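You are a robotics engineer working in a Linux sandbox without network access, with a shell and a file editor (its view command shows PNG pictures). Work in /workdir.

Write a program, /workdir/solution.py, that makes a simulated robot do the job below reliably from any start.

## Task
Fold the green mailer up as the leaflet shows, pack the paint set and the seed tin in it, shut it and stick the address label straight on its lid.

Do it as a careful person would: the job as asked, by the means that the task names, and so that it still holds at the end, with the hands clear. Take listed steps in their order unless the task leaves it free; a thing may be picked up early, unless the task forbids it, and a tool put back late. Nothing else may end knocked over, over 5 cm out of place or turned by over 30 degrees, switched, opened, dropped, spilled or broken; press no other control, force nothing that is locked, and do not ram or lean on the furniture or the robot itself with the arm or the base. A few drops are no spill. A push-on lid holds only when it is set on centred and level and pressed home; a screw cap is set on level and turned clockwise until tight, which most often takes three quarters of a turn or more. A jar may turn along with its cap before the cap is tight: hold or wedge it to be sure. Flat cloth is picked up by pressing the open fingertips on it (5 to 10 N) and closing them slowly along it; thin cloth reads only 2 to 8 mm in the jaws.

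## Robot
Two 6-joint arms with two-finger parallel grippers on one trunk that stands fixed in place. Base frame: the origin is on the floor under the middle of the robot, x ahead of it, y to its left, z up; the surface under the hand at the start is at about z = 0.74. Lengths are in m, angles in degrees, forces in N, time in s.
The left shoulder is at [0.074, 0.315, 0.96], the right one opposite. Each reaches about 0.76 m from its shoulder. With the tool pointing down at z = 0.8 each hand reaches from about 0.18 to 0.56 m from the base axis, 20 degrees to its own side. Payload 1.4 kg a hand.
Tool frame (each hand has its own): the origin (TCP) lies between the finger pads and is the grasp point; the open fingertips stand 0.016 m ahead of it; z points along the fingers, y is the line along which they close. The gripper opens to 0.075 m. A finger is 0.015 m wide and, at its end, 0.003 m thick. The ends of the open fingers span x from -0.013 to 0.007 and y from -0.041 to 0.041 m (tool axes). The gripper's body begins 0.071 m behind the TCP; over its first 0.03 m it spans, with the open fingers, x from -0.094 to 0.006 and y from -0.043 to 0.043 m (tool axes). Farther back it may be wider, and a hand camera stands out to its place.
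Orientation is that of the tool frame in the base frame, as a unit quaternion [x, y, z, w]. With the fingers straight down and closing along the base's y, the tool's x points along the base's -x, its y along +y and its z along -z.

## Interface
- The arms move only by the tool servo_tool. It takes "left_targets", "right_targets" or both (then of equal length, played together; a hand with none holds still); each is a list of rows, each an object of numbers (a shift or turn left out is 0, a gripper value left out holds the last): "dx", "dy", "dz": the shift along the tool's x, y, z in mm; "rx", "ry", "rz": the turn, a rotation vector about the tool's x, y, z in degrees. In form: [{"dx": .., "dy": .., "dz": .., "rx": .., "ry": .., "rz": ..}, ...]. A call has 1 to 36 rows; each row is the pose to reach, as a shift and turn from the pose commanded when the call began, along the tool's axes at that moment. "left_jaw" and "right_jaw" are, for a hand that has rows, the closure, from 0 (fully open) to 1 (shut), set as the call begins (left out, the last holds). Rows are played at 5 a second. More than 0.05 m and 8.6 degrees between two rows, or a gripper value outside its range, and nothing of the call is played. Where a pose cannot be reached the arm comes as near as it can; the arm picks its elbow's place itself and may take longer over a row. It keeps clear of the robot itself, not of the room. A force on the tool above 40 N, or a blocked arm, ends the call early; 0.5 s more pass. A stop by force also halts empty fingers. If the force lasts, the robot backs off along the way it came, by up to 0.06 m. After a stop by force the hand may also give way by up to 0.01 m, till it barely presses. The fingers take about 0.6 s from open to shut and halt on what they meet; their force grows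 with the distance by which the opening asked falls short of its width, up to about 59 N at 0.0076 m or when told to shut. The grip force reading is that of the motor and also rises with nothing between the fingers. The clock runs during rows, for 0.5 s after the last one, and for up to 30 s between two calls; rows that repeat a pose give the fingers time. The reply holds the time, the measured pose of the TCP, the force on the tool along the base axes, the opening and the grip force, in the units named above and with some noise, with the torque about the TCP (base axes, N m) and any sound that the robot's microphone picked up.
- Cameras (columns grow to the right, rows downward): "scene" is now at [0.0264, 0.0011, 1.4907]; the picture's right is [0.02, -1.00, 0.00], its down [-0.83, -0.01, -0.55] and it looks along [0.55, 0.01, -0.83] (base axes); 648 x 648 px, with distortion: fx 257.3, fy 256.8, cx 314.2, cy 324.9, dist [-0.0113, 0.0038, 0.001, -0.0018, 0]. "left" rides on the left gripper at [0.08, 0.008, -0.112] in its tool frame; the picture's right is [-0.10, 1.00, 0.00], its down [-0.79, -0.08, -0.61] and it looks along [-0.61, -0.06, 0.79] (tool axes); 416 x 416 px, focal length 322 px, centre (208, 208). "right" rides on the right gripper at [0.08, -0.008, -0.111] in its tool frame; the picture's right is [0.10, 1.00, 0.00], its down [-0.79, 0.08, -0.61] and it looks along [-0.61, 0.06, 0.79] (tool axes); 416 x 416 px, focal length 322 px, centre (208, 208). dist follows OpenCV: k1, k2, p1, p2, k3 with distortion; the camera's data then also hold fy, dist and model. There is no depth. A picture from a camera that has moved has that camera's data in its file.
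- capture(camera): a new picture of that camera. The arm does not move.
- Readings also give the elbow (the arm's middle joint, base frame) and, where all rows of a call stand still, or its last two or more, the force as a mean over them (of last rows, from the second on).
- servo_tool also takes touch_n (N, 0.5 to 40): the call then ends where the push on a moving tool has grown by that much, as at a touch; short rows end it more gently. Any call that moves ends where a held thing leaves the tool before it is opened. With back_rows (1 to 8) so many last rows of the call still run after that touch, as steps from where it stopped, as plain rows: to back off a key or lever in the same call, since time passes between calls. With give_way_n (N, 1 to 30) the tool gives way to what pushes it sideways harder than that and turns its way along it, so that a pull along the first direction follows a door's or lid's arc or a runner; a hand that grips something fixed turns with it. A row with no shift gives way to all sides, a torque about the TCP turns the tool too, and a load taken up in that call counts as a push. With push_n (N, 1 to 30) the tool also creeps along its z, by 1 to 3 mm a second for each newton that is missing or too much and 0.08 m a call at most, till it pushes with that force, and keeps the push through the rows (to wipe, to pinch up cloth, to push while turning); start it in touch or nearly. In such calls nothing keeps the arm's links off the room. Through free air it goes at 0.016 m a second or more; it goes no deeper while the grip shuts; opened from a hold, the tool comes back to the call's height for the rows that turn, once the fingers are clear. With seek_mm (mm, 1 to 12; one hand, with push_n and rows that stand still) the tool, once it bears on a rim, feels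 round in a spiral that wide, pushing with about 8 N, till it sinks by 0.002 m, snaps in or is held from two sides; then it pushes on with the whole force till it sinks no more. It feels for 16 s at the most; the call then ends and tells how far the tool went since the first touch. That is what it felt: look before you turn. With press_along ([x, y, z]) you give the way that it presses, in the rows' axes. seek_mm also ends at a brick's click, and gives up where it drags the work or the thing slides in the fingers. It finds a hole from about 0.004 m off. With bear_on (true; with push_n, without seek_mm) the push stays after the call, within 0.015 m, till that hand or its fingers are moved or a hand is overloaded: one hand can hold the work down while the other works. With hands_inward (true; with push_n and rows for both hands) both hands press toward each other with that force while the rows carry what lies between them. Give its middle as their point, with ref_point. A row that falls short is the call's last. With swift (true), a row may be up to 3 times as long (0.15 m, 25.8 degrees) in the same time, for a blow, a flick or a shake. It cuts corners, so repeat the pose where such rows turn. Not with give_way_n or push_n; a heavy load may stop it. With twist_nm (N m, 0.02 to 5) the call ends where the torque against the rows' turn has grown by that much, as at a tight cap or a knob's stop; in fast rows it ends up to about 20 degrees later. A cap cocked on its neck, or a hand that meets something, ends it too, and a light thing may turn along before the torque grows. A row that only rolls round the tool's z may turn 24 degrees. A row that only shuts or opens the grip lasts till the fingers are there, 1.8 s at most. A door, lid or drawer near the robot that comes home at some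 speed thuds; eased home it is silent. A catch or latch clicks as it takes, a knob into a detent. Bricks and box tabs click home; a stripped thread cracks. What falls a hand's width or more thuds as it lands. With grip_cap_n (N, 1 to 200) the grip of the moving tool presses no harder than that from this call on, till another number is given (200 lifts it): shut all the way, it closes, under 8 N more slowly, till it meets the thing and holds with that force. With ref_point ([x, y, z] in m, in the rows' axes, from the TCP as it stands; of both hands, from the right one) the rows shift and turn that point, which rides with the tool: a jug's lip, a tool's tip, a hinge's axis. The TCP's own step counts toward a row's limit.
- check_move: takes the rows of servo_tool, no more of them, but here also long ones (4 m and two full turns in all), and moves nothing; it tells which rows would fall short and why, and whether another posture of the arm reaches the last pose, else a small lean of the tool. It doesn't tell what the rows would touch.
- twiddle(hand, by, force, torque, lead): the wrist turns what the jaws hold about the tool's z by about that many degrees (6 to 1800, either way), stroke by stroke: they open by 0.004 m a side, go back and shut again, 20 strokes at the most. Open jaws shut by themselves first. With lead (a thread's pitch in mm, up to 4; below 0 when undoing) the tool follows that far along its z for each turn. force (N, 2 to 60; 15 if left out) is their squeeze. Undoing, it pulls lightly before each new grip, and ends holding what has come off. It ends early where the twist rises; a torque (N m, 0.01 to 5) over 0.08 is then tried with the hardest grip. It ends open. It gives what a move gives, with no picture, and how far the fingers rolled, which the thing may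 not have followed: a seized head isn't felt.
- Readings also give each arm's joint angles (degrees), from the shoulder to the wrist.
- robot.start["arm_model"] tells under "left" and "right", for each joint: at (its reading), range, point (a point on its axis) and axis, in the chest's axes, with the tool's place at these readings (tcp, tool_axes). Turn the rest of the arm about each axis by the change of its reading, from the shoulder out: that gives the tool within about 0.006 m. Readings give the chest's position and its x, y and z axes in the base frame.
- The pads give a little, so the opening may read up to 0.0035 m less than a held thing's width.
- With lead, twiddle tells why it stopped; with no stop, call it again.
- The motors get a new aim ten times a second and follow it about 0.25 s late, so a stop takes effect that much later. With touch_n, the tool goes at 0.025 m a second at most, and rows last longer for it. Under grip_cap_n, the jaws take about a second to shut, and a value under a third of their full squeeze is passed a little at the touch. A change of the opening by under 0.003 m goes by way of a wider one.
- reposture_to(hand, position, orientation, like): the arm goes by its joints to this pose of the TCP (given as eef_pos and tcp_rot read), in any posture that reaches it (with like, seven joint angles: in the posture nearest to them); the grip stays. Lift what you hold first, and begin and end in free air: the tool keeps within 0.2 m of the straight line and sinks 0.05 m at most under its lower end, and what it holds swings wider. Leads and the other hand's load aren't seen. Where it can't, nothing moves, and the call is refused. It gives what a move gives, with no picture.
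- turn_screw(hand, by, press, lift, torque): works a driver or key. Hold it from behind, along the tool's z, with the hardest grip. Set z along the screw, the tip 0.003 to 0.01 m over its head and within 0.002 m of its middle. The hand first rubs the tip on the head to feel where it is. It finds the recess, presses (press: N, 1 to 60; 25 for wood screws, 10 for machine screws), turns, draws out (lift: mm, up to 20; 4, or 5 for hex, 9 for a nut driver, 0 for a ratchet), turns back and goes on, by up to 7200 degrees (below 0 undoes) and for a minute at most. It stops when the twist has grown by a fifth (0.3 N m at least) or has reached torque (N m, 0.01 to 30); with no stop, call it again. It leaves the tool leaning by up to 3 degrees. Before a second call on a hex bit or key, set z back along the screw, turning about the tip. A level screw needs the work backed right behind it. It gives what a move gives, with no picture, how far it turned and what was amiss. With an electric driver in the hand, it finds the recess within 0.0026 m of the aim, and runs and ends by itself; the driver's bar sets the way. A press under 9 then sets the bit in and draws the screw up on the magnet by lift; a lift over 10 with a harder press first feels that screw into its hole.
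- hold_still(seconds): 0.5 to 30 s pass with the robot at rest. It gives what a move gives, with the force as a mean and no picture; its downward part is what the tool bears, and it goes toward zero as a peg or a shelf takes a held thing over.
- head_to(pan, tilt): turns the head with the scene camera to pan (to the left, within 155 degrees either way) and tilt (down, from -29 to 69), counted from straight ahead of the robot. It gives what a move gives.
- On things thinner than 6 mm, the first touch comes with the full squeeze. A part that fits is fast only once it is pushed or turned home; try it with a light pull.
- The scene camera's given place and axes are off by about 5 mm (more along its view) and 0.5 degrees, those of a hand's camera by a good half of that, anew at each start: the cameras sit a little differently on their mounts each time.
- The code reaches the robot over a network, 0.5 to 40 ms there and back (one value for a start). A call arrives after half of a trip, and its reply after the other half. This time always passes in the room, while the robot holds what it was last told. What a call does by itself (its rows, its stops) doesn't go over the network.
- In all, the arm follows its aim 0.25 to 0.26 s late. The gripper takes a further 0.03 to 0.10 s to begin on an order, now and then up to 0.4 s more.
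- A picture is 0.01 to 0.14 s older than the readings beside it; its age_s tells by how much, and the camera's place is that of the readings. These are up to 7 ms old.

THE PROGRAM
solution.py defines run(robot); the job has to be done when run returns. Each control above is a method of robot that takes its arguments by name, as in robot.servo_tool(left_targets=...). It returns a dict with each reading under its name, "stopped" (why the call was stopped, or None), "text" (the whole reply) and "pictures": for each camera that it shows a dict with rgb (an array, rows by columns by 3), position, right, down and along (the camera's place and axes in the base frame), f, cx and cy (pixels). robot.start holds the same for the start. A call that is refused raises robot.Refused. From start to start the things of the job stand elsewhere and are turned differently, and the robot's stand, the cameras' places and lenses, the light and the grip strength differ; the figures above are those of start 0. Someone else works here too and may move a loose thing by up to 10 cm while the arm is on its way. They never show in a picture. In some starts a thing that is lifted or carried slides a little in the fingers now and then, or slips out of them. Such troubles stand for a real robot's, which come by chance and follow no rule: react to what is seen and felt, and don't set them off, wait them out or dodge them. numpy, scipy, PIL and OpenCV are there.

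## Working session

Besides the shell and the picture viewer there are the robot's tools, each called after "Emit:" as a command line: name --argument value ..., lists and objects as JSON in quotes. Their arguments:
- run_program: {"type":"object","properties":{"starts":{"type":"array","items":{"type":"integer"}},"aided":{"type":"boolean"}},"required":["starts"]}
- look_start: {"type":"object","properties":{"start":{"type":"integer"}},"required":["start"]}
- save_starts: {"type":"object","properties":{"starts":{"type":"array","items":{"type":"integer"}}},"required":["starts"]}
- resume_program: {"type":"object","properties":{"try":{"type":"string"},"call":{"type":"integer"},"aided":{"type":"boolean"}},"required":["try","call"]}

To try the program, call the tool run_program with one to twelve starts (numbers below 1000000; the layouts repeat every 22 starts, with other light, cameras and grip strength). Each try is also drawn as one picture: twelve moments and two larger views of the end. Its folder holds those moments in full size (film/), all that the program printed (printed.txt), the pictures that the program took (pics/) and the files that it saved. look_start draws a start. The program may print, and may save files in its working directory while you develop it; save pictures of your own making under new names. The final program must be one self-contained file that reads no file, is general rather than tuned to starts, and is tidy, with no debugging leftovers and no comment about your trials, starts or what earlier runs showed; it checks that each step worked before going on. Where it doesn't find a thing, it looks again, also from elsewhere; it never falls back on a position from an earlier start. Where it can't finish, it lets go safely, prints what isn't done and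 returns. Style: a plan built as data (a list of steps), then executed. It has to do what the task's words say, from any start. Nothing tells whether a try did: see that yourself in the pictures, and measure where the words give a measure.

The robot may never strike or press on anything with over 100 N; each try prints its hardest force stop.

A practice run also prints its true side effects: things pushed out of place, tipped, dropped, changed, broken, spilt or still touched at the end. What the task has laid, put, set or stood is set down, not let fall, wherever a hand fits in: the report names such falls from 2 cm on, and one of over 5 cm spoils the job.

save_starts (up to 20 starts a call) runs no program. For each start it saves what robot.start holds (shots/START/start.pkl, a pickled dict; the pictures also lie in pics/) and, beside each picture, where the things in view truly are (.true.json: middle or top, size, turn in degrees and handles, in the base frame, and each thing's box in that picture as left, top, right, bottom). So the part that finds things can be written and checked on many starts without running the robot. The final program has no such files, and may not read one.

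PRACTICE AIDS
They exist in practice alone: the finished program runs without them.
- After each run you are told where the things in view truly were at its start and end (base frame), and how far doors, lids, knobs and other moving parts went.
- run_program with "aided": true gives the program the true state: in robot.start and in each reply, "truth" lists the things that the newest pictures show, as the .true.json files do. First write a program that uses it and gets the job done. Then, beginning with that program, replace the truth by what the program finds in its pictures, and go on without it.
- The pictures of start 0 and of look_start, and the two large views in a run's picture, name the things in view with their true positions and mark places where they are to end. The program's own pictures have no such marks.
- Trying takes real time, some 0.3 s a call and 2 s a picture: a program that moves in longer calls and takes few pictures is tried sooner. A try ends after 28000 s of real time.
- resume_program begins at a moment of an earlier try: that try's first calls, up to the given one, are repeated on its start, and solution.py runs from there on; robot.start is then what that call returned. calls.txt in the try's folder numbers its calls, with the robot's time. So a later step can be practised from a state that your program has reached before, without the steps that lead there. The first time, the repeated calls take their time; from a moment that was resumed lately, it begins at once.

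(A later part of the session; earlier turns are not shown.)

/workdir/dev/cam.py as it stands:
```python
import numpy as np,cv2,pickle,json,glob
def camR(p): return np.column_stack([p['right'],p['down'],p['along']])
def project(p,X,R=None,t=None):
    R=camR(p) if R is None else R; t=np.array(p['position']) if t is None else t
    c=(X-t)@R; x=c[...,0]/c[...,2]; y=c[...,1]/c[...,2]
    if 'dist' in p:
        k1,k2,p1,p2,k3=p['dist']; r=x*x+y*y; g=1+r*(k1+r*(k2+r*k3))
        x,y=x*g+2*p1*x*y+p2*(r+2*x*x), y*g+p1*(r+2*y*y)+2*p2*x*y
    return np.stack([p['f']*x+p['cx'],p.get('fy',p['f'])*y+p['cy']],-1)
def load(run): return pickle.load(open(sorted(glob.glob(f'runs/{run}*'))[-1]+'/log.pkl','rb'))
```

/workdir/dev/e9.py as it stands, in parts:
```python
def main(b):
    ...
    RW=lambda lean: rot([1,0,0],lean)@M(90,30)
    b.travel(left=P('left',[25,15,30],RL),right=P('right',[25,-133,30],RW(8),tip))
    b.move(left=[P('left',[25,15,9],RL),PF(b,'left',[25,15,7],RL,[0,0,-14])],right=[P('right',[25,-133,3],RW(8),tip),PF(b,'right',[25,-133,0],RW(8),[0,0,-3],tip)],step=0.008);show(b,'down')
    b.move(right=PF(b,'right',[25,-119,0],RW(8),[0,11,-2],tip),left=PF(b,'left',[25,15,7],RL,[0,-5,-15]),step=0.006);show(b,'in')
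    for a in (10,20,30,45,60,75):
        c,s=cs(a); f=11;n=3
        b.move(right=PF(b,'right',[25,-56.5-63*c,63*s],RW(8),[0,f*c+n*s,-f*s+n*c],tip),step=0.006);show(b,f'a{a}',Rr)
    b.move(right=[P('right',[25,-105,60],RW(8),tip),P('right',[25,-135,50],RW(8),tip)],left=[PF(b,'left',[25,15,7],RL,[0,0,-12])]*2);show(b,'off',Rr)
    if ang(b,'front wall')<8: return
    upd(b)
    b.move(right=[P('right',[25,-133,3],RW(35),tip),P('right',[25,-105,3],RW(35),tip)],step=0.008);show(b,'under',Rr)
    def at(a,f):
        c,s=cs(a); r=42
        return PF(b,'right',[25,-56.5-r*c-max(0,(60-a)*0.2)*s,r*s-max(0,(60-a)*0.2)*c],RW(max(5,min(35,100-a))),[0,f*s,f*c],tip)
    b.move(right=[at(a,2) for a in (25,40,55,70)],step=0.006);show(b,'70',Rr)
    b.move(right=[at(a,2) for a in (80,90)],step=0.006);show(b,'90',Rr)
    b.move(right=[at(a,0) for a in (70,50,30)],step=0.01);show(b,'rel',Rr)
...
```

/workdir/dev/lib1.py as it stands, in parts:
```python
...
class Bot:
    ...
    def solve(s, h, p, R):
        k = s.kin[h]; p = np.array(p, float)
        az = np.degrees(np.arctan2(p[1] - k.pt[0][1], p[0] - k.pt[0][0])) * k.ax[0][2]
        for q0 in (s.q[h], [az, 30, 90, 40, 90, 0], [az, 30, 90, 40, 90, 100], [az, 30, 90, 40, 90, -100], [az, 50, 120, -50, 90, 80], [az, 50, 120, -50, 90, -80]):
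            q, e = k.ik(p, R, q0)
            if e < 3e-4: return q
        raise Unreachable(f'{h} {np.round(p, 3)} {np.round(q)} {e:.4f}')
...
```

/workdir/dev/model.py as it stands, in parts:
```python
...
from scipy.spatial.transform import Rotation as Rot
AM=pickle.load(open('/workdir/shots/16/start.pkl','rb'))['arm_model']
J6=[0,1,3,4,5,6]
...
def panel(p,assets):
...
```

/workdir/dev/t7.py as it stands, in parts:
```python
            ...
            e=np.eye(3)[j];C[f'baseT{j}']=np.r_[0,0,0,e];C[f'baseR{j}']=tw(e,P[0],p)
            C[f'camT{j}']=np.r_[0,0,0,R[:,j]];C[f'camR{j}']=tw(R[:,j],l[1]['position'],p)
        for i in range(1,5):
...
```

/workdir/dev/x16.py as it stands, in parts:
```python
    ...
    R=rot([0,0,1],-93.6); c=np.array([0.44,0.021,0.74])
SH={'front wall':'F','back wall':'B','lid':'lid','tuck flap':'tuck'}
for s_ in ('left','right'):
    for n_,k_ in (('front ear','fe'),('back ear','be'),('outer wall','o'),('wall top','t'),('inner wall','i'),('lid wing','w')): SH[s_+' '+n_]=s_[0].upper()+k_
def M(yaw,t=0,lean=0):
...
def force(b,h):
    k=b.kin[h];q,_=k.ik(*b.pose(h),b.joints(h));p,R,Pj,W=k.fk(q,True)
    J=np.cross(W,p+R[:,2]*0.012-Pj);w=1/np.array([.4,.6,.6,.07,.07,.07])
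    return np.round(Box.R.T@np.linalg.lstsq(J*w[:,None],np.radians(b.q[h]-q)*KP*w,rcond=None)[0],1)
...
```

View /workdir/tmp/a.png

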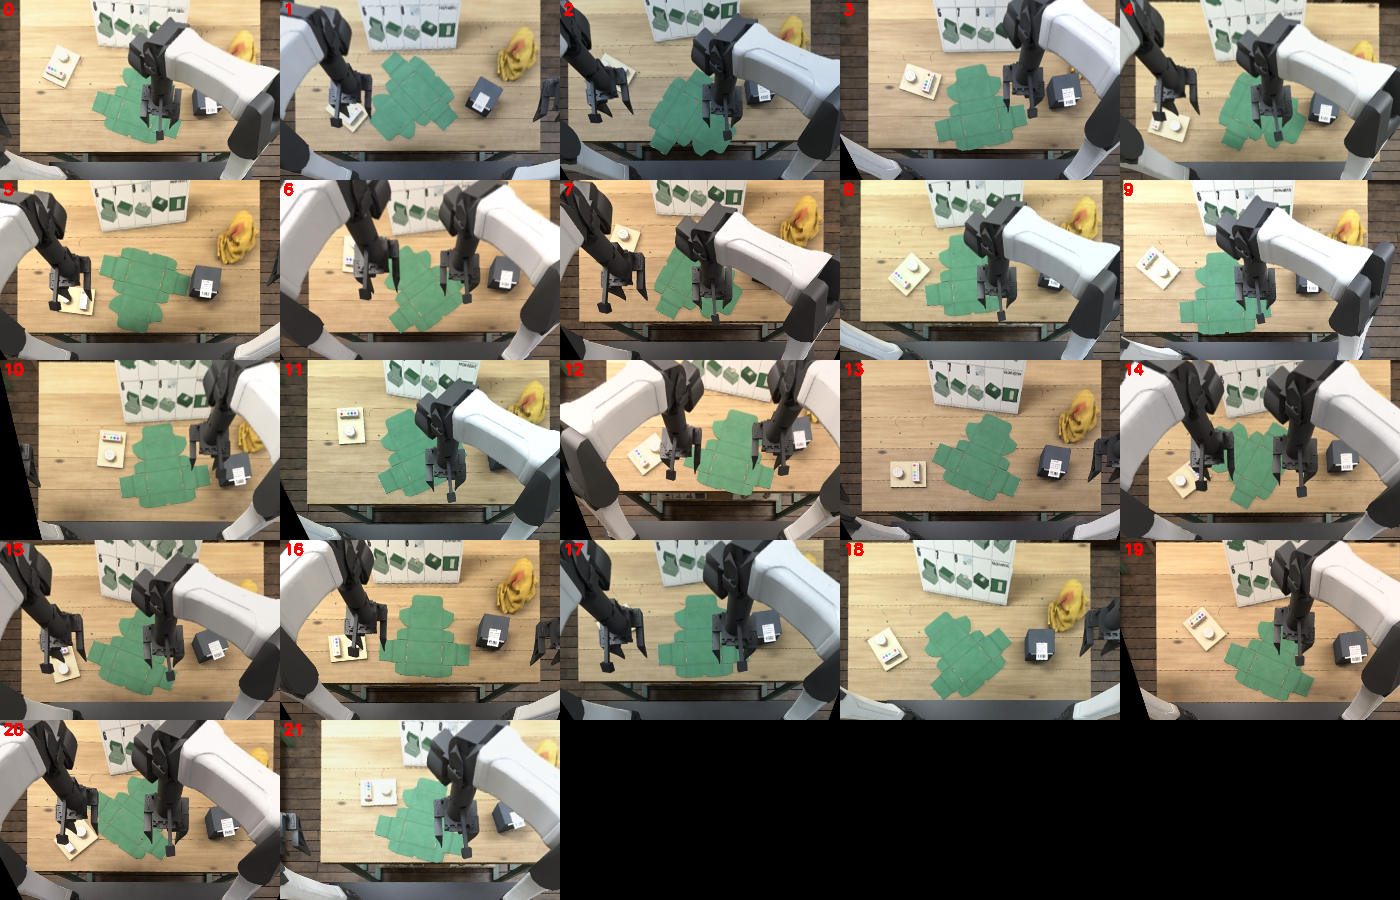

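```bash
mkdir -p /workdir/src; cd /workdir; cat > src/a_base.py <<'EOF'
"""Folds the green mailer, packs the paint set and the seed tin, shuts the lid and labels it.

Lengths are in m and poses are 4 x 4 matrices in the base frame, unless a name or a comment says
otherwise. Places on the mailer are in mm: x to its right, y towards its lid, z up from the table.
"""
from collections import namedtuple

import cv2
import numpy as np
from scipy.ndimage import map_coordinates
from scipy.spatial.transform import Rotation

TABLE = 0.74
HANDS = ('left', 'right')
OTHER = {'left': 'right', 'right': 'left'}
SIDE = {'left': -1, 'right': 1}          # along the mailer's x
MM = 0.001


class Trouble(Exception):
    """A step did not go as planned."""


# ------------------------------------------------------------------------------------- geometry

def unit(v):
    v = np.asarray(v, float)
    return v / np.maximum(np.linalg.norm(v, axis=-1, keepdims=True), 1e-12)


def cos_sin(degrees):
    return np.cos(np.radians(degrees)), np.sin(np.radians(degrees))


def wrap(degrees, period=360):
    return (degrees + period / 2) % period - period / 2


def shift(*xyz):
    xyz = np.asarray(xyz[0] if len(xyz) == 1 else xyz, float)
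    pose = np.tile(np.eye(4), xyz.shape[:-1] + (1, 1))
    pose[..., :3, 3] = xyz
    return pose


def turn(axis, degrees):
    i, j = {'x': (1, 2), 'y': (2, 0), 'z': (0, 1)}[axis]
    c, s = cos_sin(degrees)
    pose = np.tile(np.eye(4), np.shape(c) + (1, 1))
    pose[..., i, i], pose[..., i, j], pose[..., j, i], pose[..., j, j] = c, -s, s, c
    return pose


def rigid(move, rotation_vector):
    pose = shift(move)
    pose[:3, :3] = cv2.Rodrigues(np.radians(np.asarray(rotation_vector, float)))[0]
    return pose


def rotation_vector(pose):
    return Rotation.from_matrix(pose[..., :3, :3]).as_rotvec(degrees=True)


def inverse(pose):
    return np.linalg.inv(pose)


def apply(pose, points):
    points = np.asarray(points, float)
    if points.ndim == 1:
        return pose[..., :3, :3] @ points + pose[..., :3, 3]
    return points @ np.swapaxes(pose[..., :3, :3], -1, -2) + pose[..., None, :3, 3]


def between(a, b, share, pivot=(0, 0, 0)):
    """Poses on the way from a to b, with the pivot (given in their frame) on a straight line."""
    share = np.asarray(share, float)[:, None]
    poses = shift(apply(a, pivot) * (1 - share) + apply(b, pivot) * share)
    poses[:, :3, :3] = a[:3, :3] @ Rotation.from_rotvec(
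        share * rotation_vector(inverse(a) @ b), degrees=True).as_matrix()
    return poses @ shift(-np.asarray(pivot, float))


def yaw_of(pose):
    return np.degrees(np.arctan2(pose[1, 0], pose[0, 0]))


class Block(namedtuple('Block', 'pose size')):
    def distance(self, points):
        beyond = np.abs(apply(inverse(self.pose), points)) - np.asarray(self.size) / 2
        return np.linalg.norm(np.maximum(beyond, 0), axis=-1) + np.minimum(beyond.max(-1), 0)


# ----------------------------------------------------------------------------------------- arms

class Arm:
    """Kinematics and shape of one arm. Joint angles are in degrees and alike for both arms.

    `error` holds what the motors' readings miss: 6 joint offsets, the shift (mm) and tilt of the
    arm's foot, the shift (mm) and turn of the hand's camera, and 4 joints' sag per N m."""

    LOW = np.array([-140, -80, 8, -85, -85, -114])
    HIGH = np.array([140, 112, 170, 85, 85, 114])
    STIFFNESS = np.radians([80, 80, 80, 10, 10, 10])        # N m a degree, of the motors
    GIVE = np.array([0.15, 0.06, 0.07, 0.5, 0.6, 0.5])      # degrees an N m, beyond the motors
    FRICTION = np.array([0.13, 0.38, 0.22, 0.15, 0.12, 0.15])   # degrees by which a joint lags
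    SPREAD = np.array([2.5] * 6 + [10, 10, 5, 0.7, 0.7] + [2.5] * 3 + [0.5] * 3 + [0.1, 0.1, 0.3, 0.3])
    # Balls (x, y, z, radius in mm, tool frame) that fill one shut finger and the gripper's body.
    FINGER = np.array([(0, 1.5, 12, 3), (-3, 2, 3, 5), (-8, 2.5, -9, 7), (-14, 4, -24, 10),
                       (-8, 6, -46, 8), (-30, 6, -42, 11), (-52, 6, -52, 10)])
    BODY = np.array([(x, y, -82, 14) for x in (-6, -82) for y in (-32, -11, 11, 32)] +
                    [(-44, -18, -85, 27), (-44, 18, -85, 27), (-44, 0, -125, 34), (15, 0, -121, 9),
                     (40, 0, -121, 9), (62, 0, -121, 10), (87, 0, -121, 23), (-44, 0, -166, 36)])

    def __init__(self, hand):
        self.foot = shift(0.06, -0.3 * SIDE[hand], 0.96)
        self.error = np.zeros(len(self.SPREAD))

    def links(self, q):
        q = np.moveaxis(np.asarray(q, float), -1, 0)
        frames = [self.foot @ turn('z', q[0])]
        frames.append(frames[-1] @ shift(0.02, 0, 0) @ turn('y', q[1]))
        frames.append(frames[-1] @ shift(0, 0, 0.264) @ turn('y', q[2]))
        frames.append(frames[-1] @ shift(-0.06, 0, 0.245) @ turn('y', q[3]))
        frames.append(frames[-1] @ shift(0, 0, 0.074) @ turn('x', q[4]))
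        frames.append(frames[-1] @ turn('z', q[5]))
        frames.append(frames[-1] @ shift(0.044, 0, 0.1663))
        return frames

    def read_pose(self, q):
        return self.links(q)[-1]

    def read_joints(self, pose):
        """Joint angles at which the motors read this pose; NaN where it is too far away."""
        wrist = apply(pose, (-0.044, 0, -0.1663)) - self.foot[:3, 3]
        swing = np.degrees(np.arctan2(wrist[..., 1], wrist[..., 0]))
        m = turn('z', -swing) @ pose
        pitch = np.arctan2(m[..., 0, 2], m[..., 2, 2]) % (2 * np.pi)
        out = np.hypot(wrist[..., 0], wrist[..., 1]) - 0.02 - 0.074 * np.sin(pitch)
        up = wrist[..., 2] - 0.074 * np.cos(pitch)
        upper, fore = 0.264, np.hypot(0.06, 0.245)
        with np.errstate(invalid='ignore'):
            bend = np.arccos((out ** 2 + up ** 2 - upper ** 2 - fore ** 2) / (2 * upper * fore))
        shoulder = np.arctan2(out, up) - np.arctan2(fore * np.sin(bend), upper + fore * np.cos(bend))
        elbow = bend + np.arctan2(0.06, 0.245)
        rest = (shoulder, elbow, pitch - shoulder - elbow, -np.arcsin(np.clip(m[..., 1, 2], -1, 1)),
                np.arctan2(m[..., 1, 0], m[..., 1, 1]))
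        return np.stack([swing] + [np.degrees(a) for a in rest], -1)

    @staticmethod
    def levers(frames, point):
        """Torque on each joint for a unit force at the point: (..., 6, 3)."""
        return np.stack([np.cross(f[..., :3, axis], point - f[..., :3, 3])
                         for f, axis in zip(frames, (2, 1, 1, 1, 0, 2))], -2)

    def joint_error(self, q, error):
        frames = self.links(q)
        weight = -self.levers(frames, apply(frames[5], (0, 0, 0.04)))[..., 2] * [0, 22, 18, 11, 9, 0]
        return error[:6] + weight * (self.GIVE + np.r_[0, error[17:21], 0])

    def foot_error(self, error):
        return self.foot @ rigid(error[6:9] * MM, [*error[9:11], 0]) @ inverse(self.foot)

    def pose(self, q, error=None):
        """Where the tool truly is when the motors read q."""
        error = self.error if error is None else error
        return self.foot_error(error) @ self.read_pose(q + self.joint_error(q, error))

    def joints(self, pose):
        q = self.read_joints(inverse(self.foot_error(self.error)) @ pose)
        return q - self.joint_error(q, self.error)

    def slack(self, q):
        """Degrees to the nearest end of a joint's range."""
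        return np.nan_to_num(np.minimum(q - self.LOW, self.HIGH - q).min(-1), nan=-90)

    def lead(self, q, force):
        """How far the command must lie beyond q for the fingertips to push with this force."""
        frames = self.links(q)
        torque = (self.levers(frames, apply(frames[-1], (0, 0, 0.012))) * np.asarray(force)[..., None, :]).sum(-1)
        return torque * (1 / self.STIFFNESS + self.GIVE)

    def push(self, q, command):
        """The force with which the fingertips push, from how far the joints trail their command."""
        frames = self.links(q)
        weight = 1 / np.array([0.4, 0.6, 0.6, 0.07, 0.07, 0.07])
        levers = self.levers(frames, apply(frames[-1], (0, 0, 0.012)))
        return np.linalg.lstsq(levers * weight[:, None], (command - q) * self.STIFFNESS * weight, rcond=None)[0]

    def balls(self, q, opening):
        """Centres and radii of balls that fill the arm: fingers in pairs from their tips, then the rest."""
        frames = self.links(q + self.joint_error(q, self.error))
        finger = self.FINGER + [0, opening / 2, 0, 0]
        hand = np.vstack([np.stack([finger, finger * [1, -1, 1, 1]], 1).reshape(-1, 4), self.BODY]) * MM
        wrist = np.array([(0.04, 0, 0.074, 0.034), (-0.03, 0, 0.045, 0.026), (0, 0, 0, 0.048)])
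        fore = np.array([(-0.06, 0, z, 0.038) for z in (0.2, 0.15, 0.1, 0.05)] + [(0, 0, 0, 0.055)])
        parts = ((frames[6], hand), (frames[3], wrist), (frames[2], fore))
        foot = self.foot_error(self.error)
        return (np.concatenate([apply(foot @ f, b[:, :3]) for f, b in parts], -2),
                np.concatenate([b[:, 3] for _, b in parts]))


# --------------------------------------------------------------------------------------- mailer

CARD = 2.8
Panel = namedtuple('Panel', 'parent hinge outline')


def make_panels():
    """Each panel's parent, hinge frame (x along the crease, y into the panel) and flat outline."""
    def both(half):
        return half + [(-x, y) for x, y in half[::-1]]

    ear = [(90, 58.7), (137, 58.7), (142.2, 63), (142.2, 102.5), (118, 115.7), (90, 117.4)]
    wing = [(82, 122), (100, 127.5), (113, 136.7), (126, 151.5), (136, 169.5), (136, 204), (82, 223)]
    rows = [('base', None, 0, 0, 0, both([(93.1, -56.5), (93.1, 56.5)])),
            ('front wall', 'base', 0, -56.5, 180, both([(90, -119.5), (90, -56.5)])),
            ('back wall', 'base', 0, 56.5, 0, both([(90, 56.5), (90, 119.6)])),
            ('lid', 'back wall', 0, 119.6, 0, both([(82, 119.6), (82, 229)])),
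            ('tuck flap', 'lid', 0, 229, 0, both([(77, 229), (77, 268), (71, 280), (59, 285.3)]))]
    for side, s in SIDE.items():
        for name, parent, x, y, outline in (
                ('front ear', 'front wall', 90, -88, [(x, -y) for x, y in ear]),
                ('back ear', 'back wall', 90, 88, ear),
                ('outer wall', 'base', 93.1, 0, [(93.1, -57.7), (156.4, -57.7), (156.4, 57.7), (93.1, 57.7)]),
                ('wall top', side + ' outer wall', 156.4, 0, [(156.4, -53.4), (163, -53.3), (163, 53.3), (156.4, 53.4)]),
                ('inner wall', side + ' wall top', 163, 0, [(163, -53.3), (225.6, -51.3), (225.6, 51.3), (163, 53.3)]),
                ('lid wing', 'lid', 82, 187, wing)):
            rows.append((f'{side} {name}', parent, s * x, y, -90 * s, [(s * x, y) for x, y in outline]))
    panels = {}
    for name, parent, x, y, heading, outline in rows:
        hinge = shift(x * MM, y * MM, CARD / 2 * MM) @ turn('z', heading)
        corners = apply(inverse(hinge), np.c_[outline, np.full(len(outline), CARD / 2)] * MM)
        if cv2.contourArea(corners[:, :2].astype(np.float32), True) < 0:
            corners = corners[::-1]
        panels[name] = Panel(parent, hinge, corners)
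    return panels


PANELS = make_panels()
STEP_TO = {name: inverse(PANELS[p.parent].hinge) @ p.hinge for name, p in PANELS.items() if p.parent}


class Mailer(dict):
    """The mailer's state: 'x', 'y' (mm, base frame), 'yaw' and each crease's angle by its panel."""

    def __missing__(self, key):
        return 0.0

    def changed(self, changes):
        return Mailer({**self, **changes})

    @property
    def pose(self):
        return shift(self['x'] * MM, self['y'] * MM, TABLE) @ turn('z', self['yaw'])

    def at(self, *xyz):
        """The mailer's frame, moved to a place given in mm."""
        return self.pose @ shift(np.array(xyz, float) * MM)

    def frames(self):
        """Each panel's frame: x along its crease, y towards its far edge, z out of its inner face."""
        frames = {'base': self.pose @ PANELS['base'].hinge}
        for (name, step), fold in zip(STEP_TO.items(), turn('x', [self[name] for name in STEP_TO])):
            frames[name] = frames[PANELS[name].parent] @ step @ fold
        return frames

    def distance(self, points, skip=()):
        nearest = np.full(points.shape[:-1], np.inf)
        for name, frame in self.frames().items():
            if name not in skip:
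                local = apply(inverse(frame), points)
                nearest = np.minimum(nearest, np.hypot(np.maximum(outside(name, local), 0), local[..., 2]))
        return nearest - CARD / 2 * MM


def outside(name, local):
    """How far points, given in a panel's frame, lie beyond its outline."""
    corners = PANELS[name].outline
    normals = np.cross(unit(np.roll(corners, -1, 0) - corners), (0, 0, 1))
    return (local @ normals.T - (corners * normals).sum(1)).max(-1)
EOF
cat > dev/t9.py <<'EOF'
exec(open('src/a_base.py').read())
import pickle,time
np.set_printoptions(suppress=True,linewidth=200,precision=2)
L=pickle.load(open('runs/020_start16/log.pkl','rb'))
for l in L[1:100:16]:
    h=l[0];a=Arm(h);r=l[2];T=shift(r[h+'_eef_pos']);T[:3,:3]=Rotation.from_quat(r[h+'_tcp_rot']).as_matrix()
    q=a.read_joints(T);print(h,q,np.array(r[h+'_joint angles'])[[0,1,3,4,5,6]],abs(a.read_pose(q)-T).max()<1e-9,r[h+'_tcp_rot'])
print(L[1][2]['text'][:300])
t=time.time();c,r=a.balls(np.tile(q,(1000,1)),20);print(time.time()-t,c.shape);t=time.time();Mailer().distance(c);print(time.time()-t)
EOF
python3 dev/t9.py
```

```text
left [ -45.2    34.04  101.48   10.82  -18.03 -110.44] [ 45.2  34.  101.5  10.7 108.  110.4] True [-0.548, 0.772, -0.248, 0.207]
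left [-21.74  40.79  77.09  55.09  23.71   6.93] [21.7 40.9 76.9 55.2 66.3 -7. ] True [0.254, 0.943, -0.211, 0.033]
left [-16.51  33.71 107.09  40.33   3.07 -15.68] [ 16.5  33.7 107.1  40.3  87.   15.7] True [0.007, 1.0, -0.023, -0.017]
left [-25.83  28.68 115.11  37.03   2.99  65.01] [ 25.9  28.6 115.1  37.   87.1 -65. ] True [0.712, 0.702, -0.027, 0.002]
right [  4.55  52.98  64.87  64.87 -35.91  29.55] [ 4.6 53.  64.9 64.9 54.1 29.6] True [0.213, 0.927, 0.288, -0.112]
right [ 28.96  41.8   73.78  47.15   3.85 -81.32] [ 29.   41.8  73.8  47.1  93.9 -81.3] True [0.808, -0.569, 0.096, -0.12]
right [ 25.8   35.49 113.41  28.1   -2.31  29.07] [ 25.8  35.4 113.5  28.   87.7  29. ] True [0.028, 0.999, 0.03, 0.014]
taken
0.0038344860076904297 (1000, 38, 3)
0.05052304267883301
```

```bash
cd /workdir; cat > dev/t10.py <<'EOF'
exec(open('src/a_base.py').read());exec(open('dev/cam.py').read())
np.set_printoptions(suppress=True,linewidth=200,precision=2)
A=[]
for s in range(24):
    st=pickle.load(open(f'shots/{s}/start.pkl','rb'))
    for c,p in st['pictures'].items():
        f=cv2.GaussianBlur(p['rgb'].astype(np.float32),(0,0),0.8);n=(f[...,1]-f[...,0])/(f.sum(-1)+40);nb=(f[...,1]-f[...,2])/(f.sum(-1)+40)
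        g=cv2.erode(((n>0.05)&(nb>0.02)).astype(np.uint8),np.ones((9,9)))>0
        if g.sum()<800: continue
        ring=(cv2.dilate(g.astype(np.uint8),np.ones((41,41)))>0)&~(cv2.dilate(g.astype(np.uint8),np.ones((21,21)))>0)&(nb>0.03)&(n<0.03)&(f.max(-1)>80)
        A.append([s,c=='scene',*np.percentile(n[g],[2,50]),*np.percentile(nb[g],[2,50]),*np.percentile(n[ring],[50,98]),np.median(nb[ring]),np.median(f[g][:,1]),np.median(f[ring][:,0])])
A=np.array(A);print('g-r: 2%,50%; g-b 2%,50%; table g-r 50%,98%, g-b; G; Rtable')
for k in (1,0): print(np.percentile(A[A[:,1]==k][:,2:],[0,50,100],axis=0))
EOF
python3 dev/t10.py
```

```text
g-r: 2%,50%; g-b 2%,50%; table g-r 50%,98%, g-b; G; Rtable
[[  0.05   0.11   0.04   0.05  -0.07  -0.05   0.05 124.03 144.27]
 [  0.07   0.13   0.07   0.08  -0.05  -0.02   0.08 152.96 184.86]
 [  0.11   0.15   0.09   0.1   -0.02   0.01   0.09 186.02 218.15]]
[[  0.09   0.11   0.05   0.06  -0.08  -0.06   0.05 116.93 142.76]
 [  0.12   0.13   0.08   0.09  -0.05  -0.03   0.07 145.43 181.75]
 [  0.14   0.16   0.1    0.11  -0.01   0.02   0.09 229.18 254.31]]
```

```bash
cd /workdir; cat > src/b_sight.py <<'EOF'


# ---------------------------------------------------------------------------------------- sight

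def grown(mask, pixels):
    disc = cv2.getStructuringElement(cv2.MORPH_ELLIPSE, (2 * abs(pixels) + 1,) * 2)
    return (cv2.dilate if pixels > 0 else cv2.erode)(mask.astype(np.uint8), disc) > 0


def blurred(image, pixels):
    return cv2.GaussianBlur(image.astype(np.float32), (0, 0), pixels)


def sample(image, pixels, beyond=0):
    return map_coordinates(image, [pixels[..., 1], pixels[..., 0]], order=1, cval=beyond, output=float)


def given_pose(picture):
    pose = shift(picture['position'])
    pose[:3, :3] = Rotation.from_matrix(
        np.column_stack([picture['right'], picture['down'], picture['along']])).as_matrix()
    return pose


class View:
    """A picture, the best known pose of its camera, and which of its pixels show green card or an arm."""

    def __init__(self, picture, pose, balls=()):
        self.lens, self.pose = picture, pose
        self.rgb = blurred(picture['rgb'], 0.7)
        self.shape = self.rgb.shape[:2]
        red, green, blue = np.moveaxis(self.rgb, -1, 0)
        total = red + green + blue + 40
        self.tint, self.light = green - red, green
        self.green = (self.tint > 0.055 * total) & (green - blue > 0.015 * total)
        near_arm = np.zeros(self.shape, np.uint8)
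        for centres, radii in balls:
            depths = apply(inverse(pose), centres)[:, 2]
            for pixel, radius, depth in zip(self.project(centres), radii, depths):
                if depth > 0.04 and np.abs(pixel).max() < 2000:
                    cv2.circle(near_arm, tuple(map(int, pixel)), int((radius + 0.022) / depth * picture['f']), 1, -1)
        warm = red - blue > 0.06 * total
        self.hidden = grown(grown((near_arm > 0) & ~self.green & ~(warm & (red > 75)), -2), 4).astype(np.float32)
        self.body = blurred(grown(grown(self.green, 3), -3), 2)

    def project(self, points, pose=None):
        local = apply(inverse(self.pose if pose is None else pose), points)
        x, y = np.moveaxis(np.clip(local[..., :2] / np.maximum(local[..., 2:], 1e-3), -50, 50), -1, 0)
        if 'dist' in self.lens:
            k1, k2, p1, p2, k3 = self.lens['dist']
            r = np.minimum(x * x + y * y, 4)
            gain = 1 + r * (k1 + r * (k2 + r * k3))
            x, y = (x * gain + 2 * p1 * x * y + p2 * (r + 2 * x * x),
                    y * gain + 2 * p2 * x * y + p1 * (r + 2 * y * y))
        f = self.lens['f']
        return np.stack([f * x + self.lens['cx'], self.lens.get('fy', f) * y + self.lens['cy']], -1)


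def make_rims():
    """Points along all panels' outlines: the panel's number, the place and outward normal in its
    frame, and the panel across the crease there (-1 at a cut edge)."""
    names, flat, rows = list(PANELS), Mailer().frames(), []
    for number, (name, panel) in enumerate(PANELS.items()):
        kin = [n for n in names if n == panel.parent or PANELS[n].parent == name]
        for a, b in zip(panel.outline, np.roll(panel.outline, -1, 0)):
            count = int(np.linalg.norm(b - a) / (5 * MM))
            normal = np.cross(unit(b - a), (0, 0, 1))
            for point in a + np.outer((np.arange(count) + 0.5) / max(count, 1), b - a):
                beyond = apply(flat[name], point + normal * 0.5 * MM)
                across = [names.index(n) for n in kin if outside(n, apply(inverse(flat[n]), beyond)) < 0]
                x, y = abs(beyond[0]) / MM, beyond[1] / MM
                if not (x < 14 and y < -115) and not (x > 225 and 16 < abs(y) < 43):    # notch and tabs
                    rows.append((number, point, normal, across[0] if across else -1))
    return [np.array(column) for column in zip(*rows)]


RIM_PANEL, RIM_POINT, RIM_NORMAL, RIM_ACROSS = make_rims()


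def placed(frames, panels, local):
    return np.einsum('nij,nj->ni', frames[panels, :3, :3], local) + frames[panels, :3, 3]


def visible_rims(view, frames):
    """The rims that should show in a view: panel, place in it, pixel, outward direction in the
    picture, and whether more of the mailer lies behind."""
    eye = view.pose[:3, 3]
    height = apply(inverse(frames), eye)[:, 2]
    facing = np.sign(height)
    local = RIM_POINT + np.outer(facing[RIM_PANEL], (0, 0, CARD / 2 * MM))
    points, past = placed(frames, RIM_PANEL, local), placed(frames, RIM_PANEL, local + 3 * MM * RIM_NORMAL)
    covered, backed = np.zeros((2, len(points)), bool)
    for number, (name, into) in enumerate(zip(PANELS, inverse(frames))):
        start = apply(into, eye)
        for ends, flags, sign in ((points, covered, -1), (past, backed, 1)):
            way = apply(into, ends) - start
            share = -start[2] / (way[:, 2] + 1e-12)
            flags |= ((outside(name, start + way * share[:, None]) < 1.5 * MM) & (share > 0)
                      & (sign * (share - 1) > -0.02 * max(sign, 0)) & (RIM_PANEL != number))
    faces = frames[:, :3, 2] * facing[:, None]
    fold = (RIM_ACROSS >= 0) & (facing[RIM_PANEL] != facing[RIM_ACROSS])
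    slant = np.abs((unit(eye - points) * faces[RIM_PANEL]).sum(1))
    pixels = view.project(points)
    along = view.project(placed(frames, RIM_PANEL, local + np.cross((0, 0, MM), RIM_NORMAL))) - pixels
    outward = unit(along[:, ::-1] * (1, -1))
    outward *= np.sign(((view.project(past) - pixels) * outward).sum(1))[:, None]
    keep = (((RIM_ACROSS < 0) | fold) & ~covered & (slant > 0.12) & (sample(view.hidden, pixels, 1) < 0.1)
            & (apply(inverse(view.pose), points)[:, 2] > 0.03))
    return RIM_PANEL[keep], local[keep], pixels[keep], outward[keep], backed[keep]


def edge_strengths(view, pixels, outward, backed, reach):
    """How much the picture looks like a panel's rim, at offsets along each outward direction."""
    coarse = reach > 10
    offsets = np.arange(-reach - 2, reach + 2.1, 1.0 if coarse else 0.5)
    line = pixels[:, None] + offsets[:, None] * outward[:, None]
    step = outward[:, None] * (2 if coarse else 0.8)
    if coarse:
        aside = step[..., ::-1] * (1, -1)
        strength = (sample(view.body, line - step) - sample(view.body, line + step)
                    - 1.5 * np.abs(sample(view.body, line - aside) - sample(view.body, line + aside)))
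        strength *= ~backed[:, None]
    else:
        inner, outer = sample(view.tint, line - step), sample(view.tint, line + step)
        strength = np.minimum((inner - outer) / (np.abs(inner) + 25), 1)
        inner, outer = sample(view.light, line - step), sample(view.light, line + step)
        shade = 1.5 * np.abs(inner - outer) / (np.maximum(inner, outer) + 20)
        green = view.green.astype(np.float32)
        strength = np.maximum(strength, np.minimum(shade, 0.5) * backed[:, None] * sample(green, line + 2 * step))
        strength *= sample(green, line - 2 * step)
    return offsets, np.maximum(strength, 0) * (sample(view.hidden, line + 2 * step, 1) < 0.1)


def find_rims(view, frames, reach):
    """Rims found within `reach` pixels of where they should be: panel, place, pixel found, direction."""
    panels, local, pixels, outward, backed = visible_rims(view, frames)
    offsets, strength = edge_strengths(view, pixels, outward, backed, reach)
    best = offsets[(strength * np.exp(-0.5 * (offsets / reach) ** 2)).argmax(1)]
    peak = strength ** 2 * (np.abs(offsets - best[:, None]) <= 1.5)
    offset = (peak * offsets).sum(1) / (peak.sum(1) + 1e-9)
    found = peak.max(1) > 0.15 ** 2
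    return panels[found], local[found], (pixels + offset[:, None] * outward)[found], outward[found]


def fit_rims(views, model, spread, reaches, start=None):
    """Finds the numbers for which model(numbers) = (camera poses, mailer) best matches the views.
    Gives them and how many rim points of each view agree."""
    spread = np.asarray(spread, float)
    numbers = np.zeros(len(spread)) if start is None else np.array(start, float)

    def state(values):
        poses, mailer = model(values)
        return poses, np.array(list(mailer.frames().values()))

    def misses(values):
        poses, frames = state(values)
        return [((view.project(placed(frames, panels, local), pose) - pixels) * outward).sum(1)
                for view, pose, (panels, local, pixels, outward) in zip(views, poses, rims)]

    for reach in reaches:
        poses, frames = state(numbers)
        for view, pose in zip(views, poses):
            view.pose = pose
        rims = [find_rims(view, frames, reach) for view in views]
        miss = np.concatenate(misses(numbers))
        slope = np.array([np.concatenate(misses(numbers + nudge)) - miss for nudge in np.diag(spread / 1000)]).T * 1000
        change, noise = np.zeros(len(spread)), max(reach / 5, 0.6)
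        for tolerance in noise * np.array([6, 3, 2, 1, 1, 1]):
            weight = 0.15 / noise ** 2 / (1 + ((miss + slope @ change) / tolerance) ** 2)
            change = -np.linalg.solve((slope.T * weight) @ slope + np.eye(len(spread)),
                                      (slope.T * weight) @ miss + numbers / spread)
        numbers = numbers + change * spread
    for view, pose in zip(views, state(numbers)[0]):
        view.pose = pose
    return numbers, np.array([(np.abs(miss) < 2).sum() for miss in misses(numbers)])


class Map:
    """A view laid flat on a level plane, in cells of 2 mm: rows along x, columns along y."""

    CELL, CORNER, SHAPE = 2 * MM, np.array([0.1, -0.75]), (480, 780)

    def __init__(self, view, height):
        self.xy = np.moveaxis(np.indices(self.SHAPE), 0, -1) * self.CELL + self.CORNER
        self.pixels = view.project(np.dstack([self.xy, np.full(self.SHAPE, height)])).astype(np.float32)

    def of(self, image):
        return cv2.remap(image.astype(np.float32), self.pixels, None, cv2.INTER_LINEAR)


def find_blank(view):
    """The flat mailer's place, and the share of its outline that is green."""
    green = cv2.resize(Map(view, TABLE).of(view.green), None, fx=0.5, fy=0.5, interpolation=cv2.INTER_AREA)
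    cell, half, best = 2 * Map.CELL, 80, (-1, None)
    green = cv2.copyMakeBorder(green, *[half] * 4, cv2.BORDER_CONSTANT)
    for yaw in range(-180, 180, 3):
        stencil = np.zeros((2 * half + 1,) * 2, np.float32)
        for name, frame in Mailer(yaw=yaw).frames().items():
            corners = apply(frame, PANELS[name].outline)[:, 1::-1] / cell + half
            cv2.fillConvexPoly(stencil, np.round(corners * 8).astype(np.int32), 1, shift=3)
        _, share, _, (column, row) = cv2.minMaxLoc(cv2.matchTemplate(green, stencil / stencil.sum(), cv2.TM_CCORR))
        if share > best[0]:
            x, y = (Map.CORNER + np.array([row, column]) * cell) / MM
            best = share, Mailer(x=x, y=y, yaw=yaw)
    return best[::-1]
EOF
cat > dev/t11.py <<'EOF'
for f in ('a_base','b_sight'): exec(open(f'src/{f}.py').read())
import pickle,time
np.set_printoptions(suppress=True,linewidth=200,precision=1)
L=pickle.load(open('runs/020_start16/log.pkl','rb'));st=pickle.load(open('shots/16/start.pkl','rb'))
t=time.time();p=L[0][1];v=View(p,given_pose(p));m,sh=find_blank(v);print(m,sh,time.time()-t)
model=lambda x:([given_pose(p)@rigid(x[:3]*MM,x[3:6])],m.changed({k:m[k]+d for k,d in zip(('x','y','yaw'),x[6:])}))
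x,n=fit_rims([v],model,[4,4,6,.5,.5,.5,20,20,10],(6,3,2,2));m=model(x)[1];print(x,n,m,time.time()-t)
for h in HANDS:
    a=Arm(h);T=shift(st[h+'_eef_pos']);T[:3,:3]=Rotation.from_quat(st[h+'_tcp_rot']).as_matrix();mount=inverse(T)@given_pose(st['pictures'][h])
    P=[l[1] for l in L if l[0]==h and l[4]=='free'];Q=np.array([a.read_joints(given_pose(p)@inverse(mount)) for p in P]);ref=None
    for sl in (slice(0,30),slice(0,10),slice(10,20),slice(20,30)):
        t=time.time();q=Q[sl];V=[View(p,given_pose(p),[a.balls(qq,0)]) for p,qq in zip(P[sl],q)]
        x,n=fit_rims(V,lambda x:(a.pose(q,x)@mount@rigid(x[11:14]*MM,x[14:17]),m),a.SPREAD,(60,40,20,12,6,4,3))
        tip=apply(a.pose(Q,x),(0,0,.012))*1000
        if ref is None: ref=tip
        print(h,x,n[:10],round(time.time()-t,1),'s; tip diff',(tip-ref).mean(0),(tip-ref).std(0))
EOF
python3 dev/t11.py
```

```text
{'x': np.float64(436.00000000000006), 'y': np.float64(26.00000000000002), 'yaw': -93} 0.9499388933181763 0.3770179748535156
[ 0.  -0.6 -1.4 -0.2  0.1 -0.  -4.2  0.1 -0.3] [348] {'x': np.float64(431.8000619388735), 'y': np.float64(26.129211475711212), 'yaw': np.float64(-93.30586370460617)} 0.4321427345275879
left [-0.4 -2.1  1.2  1.4 -2.2  2.4 -1.8 -1.2 -9.9 -0.3 -1.   1.4  2.4 -3.3  0.1  0.2  0.1  0.1 -0.2 -0.1  0.8] [154 114 136 185  88 103 160 175 130 120] 2.1 s; tip diff [0. 0. 0.] [0. 0. 0.]
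left [-0.6 -0.5  1.6 -0.3 -2.2  2.2  0.6 -0.3  0.8 -0.4 -0.8  1.4  0.1 -3.4 -0.3  0.2  0.1  0.  -0.  -0.3  0.3] [154 116 150 185  77 106 158 195 134 123] 0.8 s; tip diff [ 1.3 -0.4  0.4] [1.2 0.7 1.1]
left [-0.3 -2.2  1.   1.2 -2.3  2.5 -2.2 -3.  -9.5 -0.3 -0.9  0.5  1.6 -2.1 -0.1  0.2  0.3  0.1  0.  -0.4  0.3] [161 115  86 130 147 125 186 204 160  71] 0.8 s; tip diff [-0.9  0.1  0.1] [0.4 0.3 0.4]
left [-0.3 -0.3 -0.5  0.8 -1.9  2.3 -3.8  0.1 -6.4  0.  -1.   1.1  2.1 -3.4 -0.   0.3  0.2 -0.   0.1  0.   0.1] [133 102 206  93 142 112  95 175  90 136] 0.7 s; tip diff [ 0.5  0.4 -0.3] [0.6 0.6 0.6]
right [ 0.7 -0.6  1.6  2.4  2.   0.6  8.5  7.1 -2.6  0.2 -1.1 -1.3  1.2  1.6 -0.1 -0.2  0.   0.  -0.1  0.2  0.6] [100  72 123 112 229 191  97 166 176 112] 1.8 s; tip diff [0. 0. 0.] [0. 0. 0.]
right [ 0.7 -1.6  1.3  2.9  1.9  0.5  8.6  6.9 -5.1 -0.  -0.6 -1.5  1.1  2.1 -0.2 -0.1  0.1  0.  -0.  -0.2  0.2] [106  66 134 106 228 190 111 164 173 120] 0.7 s; tip diff [-0.3 -0.5  0.2] [0.5 0.3 0.4]
right [ 0.9  0.1  1.4  2.3  2.   0.9  9.1  5.7 -3.6  0.4 -1.2 -0.3  1.9  0.1 -0.  -0.3 -0.2 -0.  -0.1  0.1  0.1] [121 228 191 111  85 121 209 132 220  66] 0.6 s; tip diff [ 0.7  0.1 -1.4] [0.3 0.2 0.2]
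right [ 0.6 -0.4  0.9  2.7  2.2  0.5  8.6  9.4 -3.   0.2 -0.8 -1.3  1.1  0.  -0.3 -0.2  0.   0.   0.   0.   0.1] [115 118 129 124 146  96 146 185 165  75] 0.6 s; tip diff [ 0.6  0.8 -1.3] [0.3 0.3 0.4]
```

```bash
cd /workdir; head -4 runs/022_start16/calls.txt; tail -2 runs/022_start16/calls.txt; head -3 runs/021_start16/calls.txt; python3 - <<'EOF'
import pickle,numpy as np,cv2
np.set_printoptions(suppress=True,linewidth=200,precision=2)
A=[]
for s in range(24):
    st=pickle.load(open(f'/workdir/shots/{s}/start.pkl','rb'));A.append([*st['left_eef_pos'],*st['right_eef_pos'],*st['head pan, tilt'],*st['pictures']['scene']['position'],st['pictures']['scene']['f']])
A=np.array(A);print(A.min(0),A.max(0),sep='\n')
im=cv2.imread('/workdir/runs/021_start16/pics/003_scene.png')
im2=cv2.imread('/workdir/shots/18/pics/000_scene.png')
cv2.imwrite('/workdir/tmp/a.png',np.hstack([cv2.resize(i[120:440,110:560],None,fx=1.7,fy=1.7,interpolation=cv2.INTER_CUBIC) for i in (im,im2)]))
EOF
```

```text
1 0.0 s check_move
2 2.1 s servo_tool
3 2.1 s capture
4 2.2 s check_move
73 88.3 s check_move
74 90.0 s servo_tool
1 0.0 s check_move
2 2.1 s servo_tool
3 2.1 s capture
[  0.16   0.08   0.95   0.26  -0.47   0.95 -20.    49.6    0.01  -0.03   1.48 257.3 ]
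[  0.34   0.59   1.03   0.36   0.03   1.    19.    68.8    0.03   0.02   1.5  349.3 ]
```

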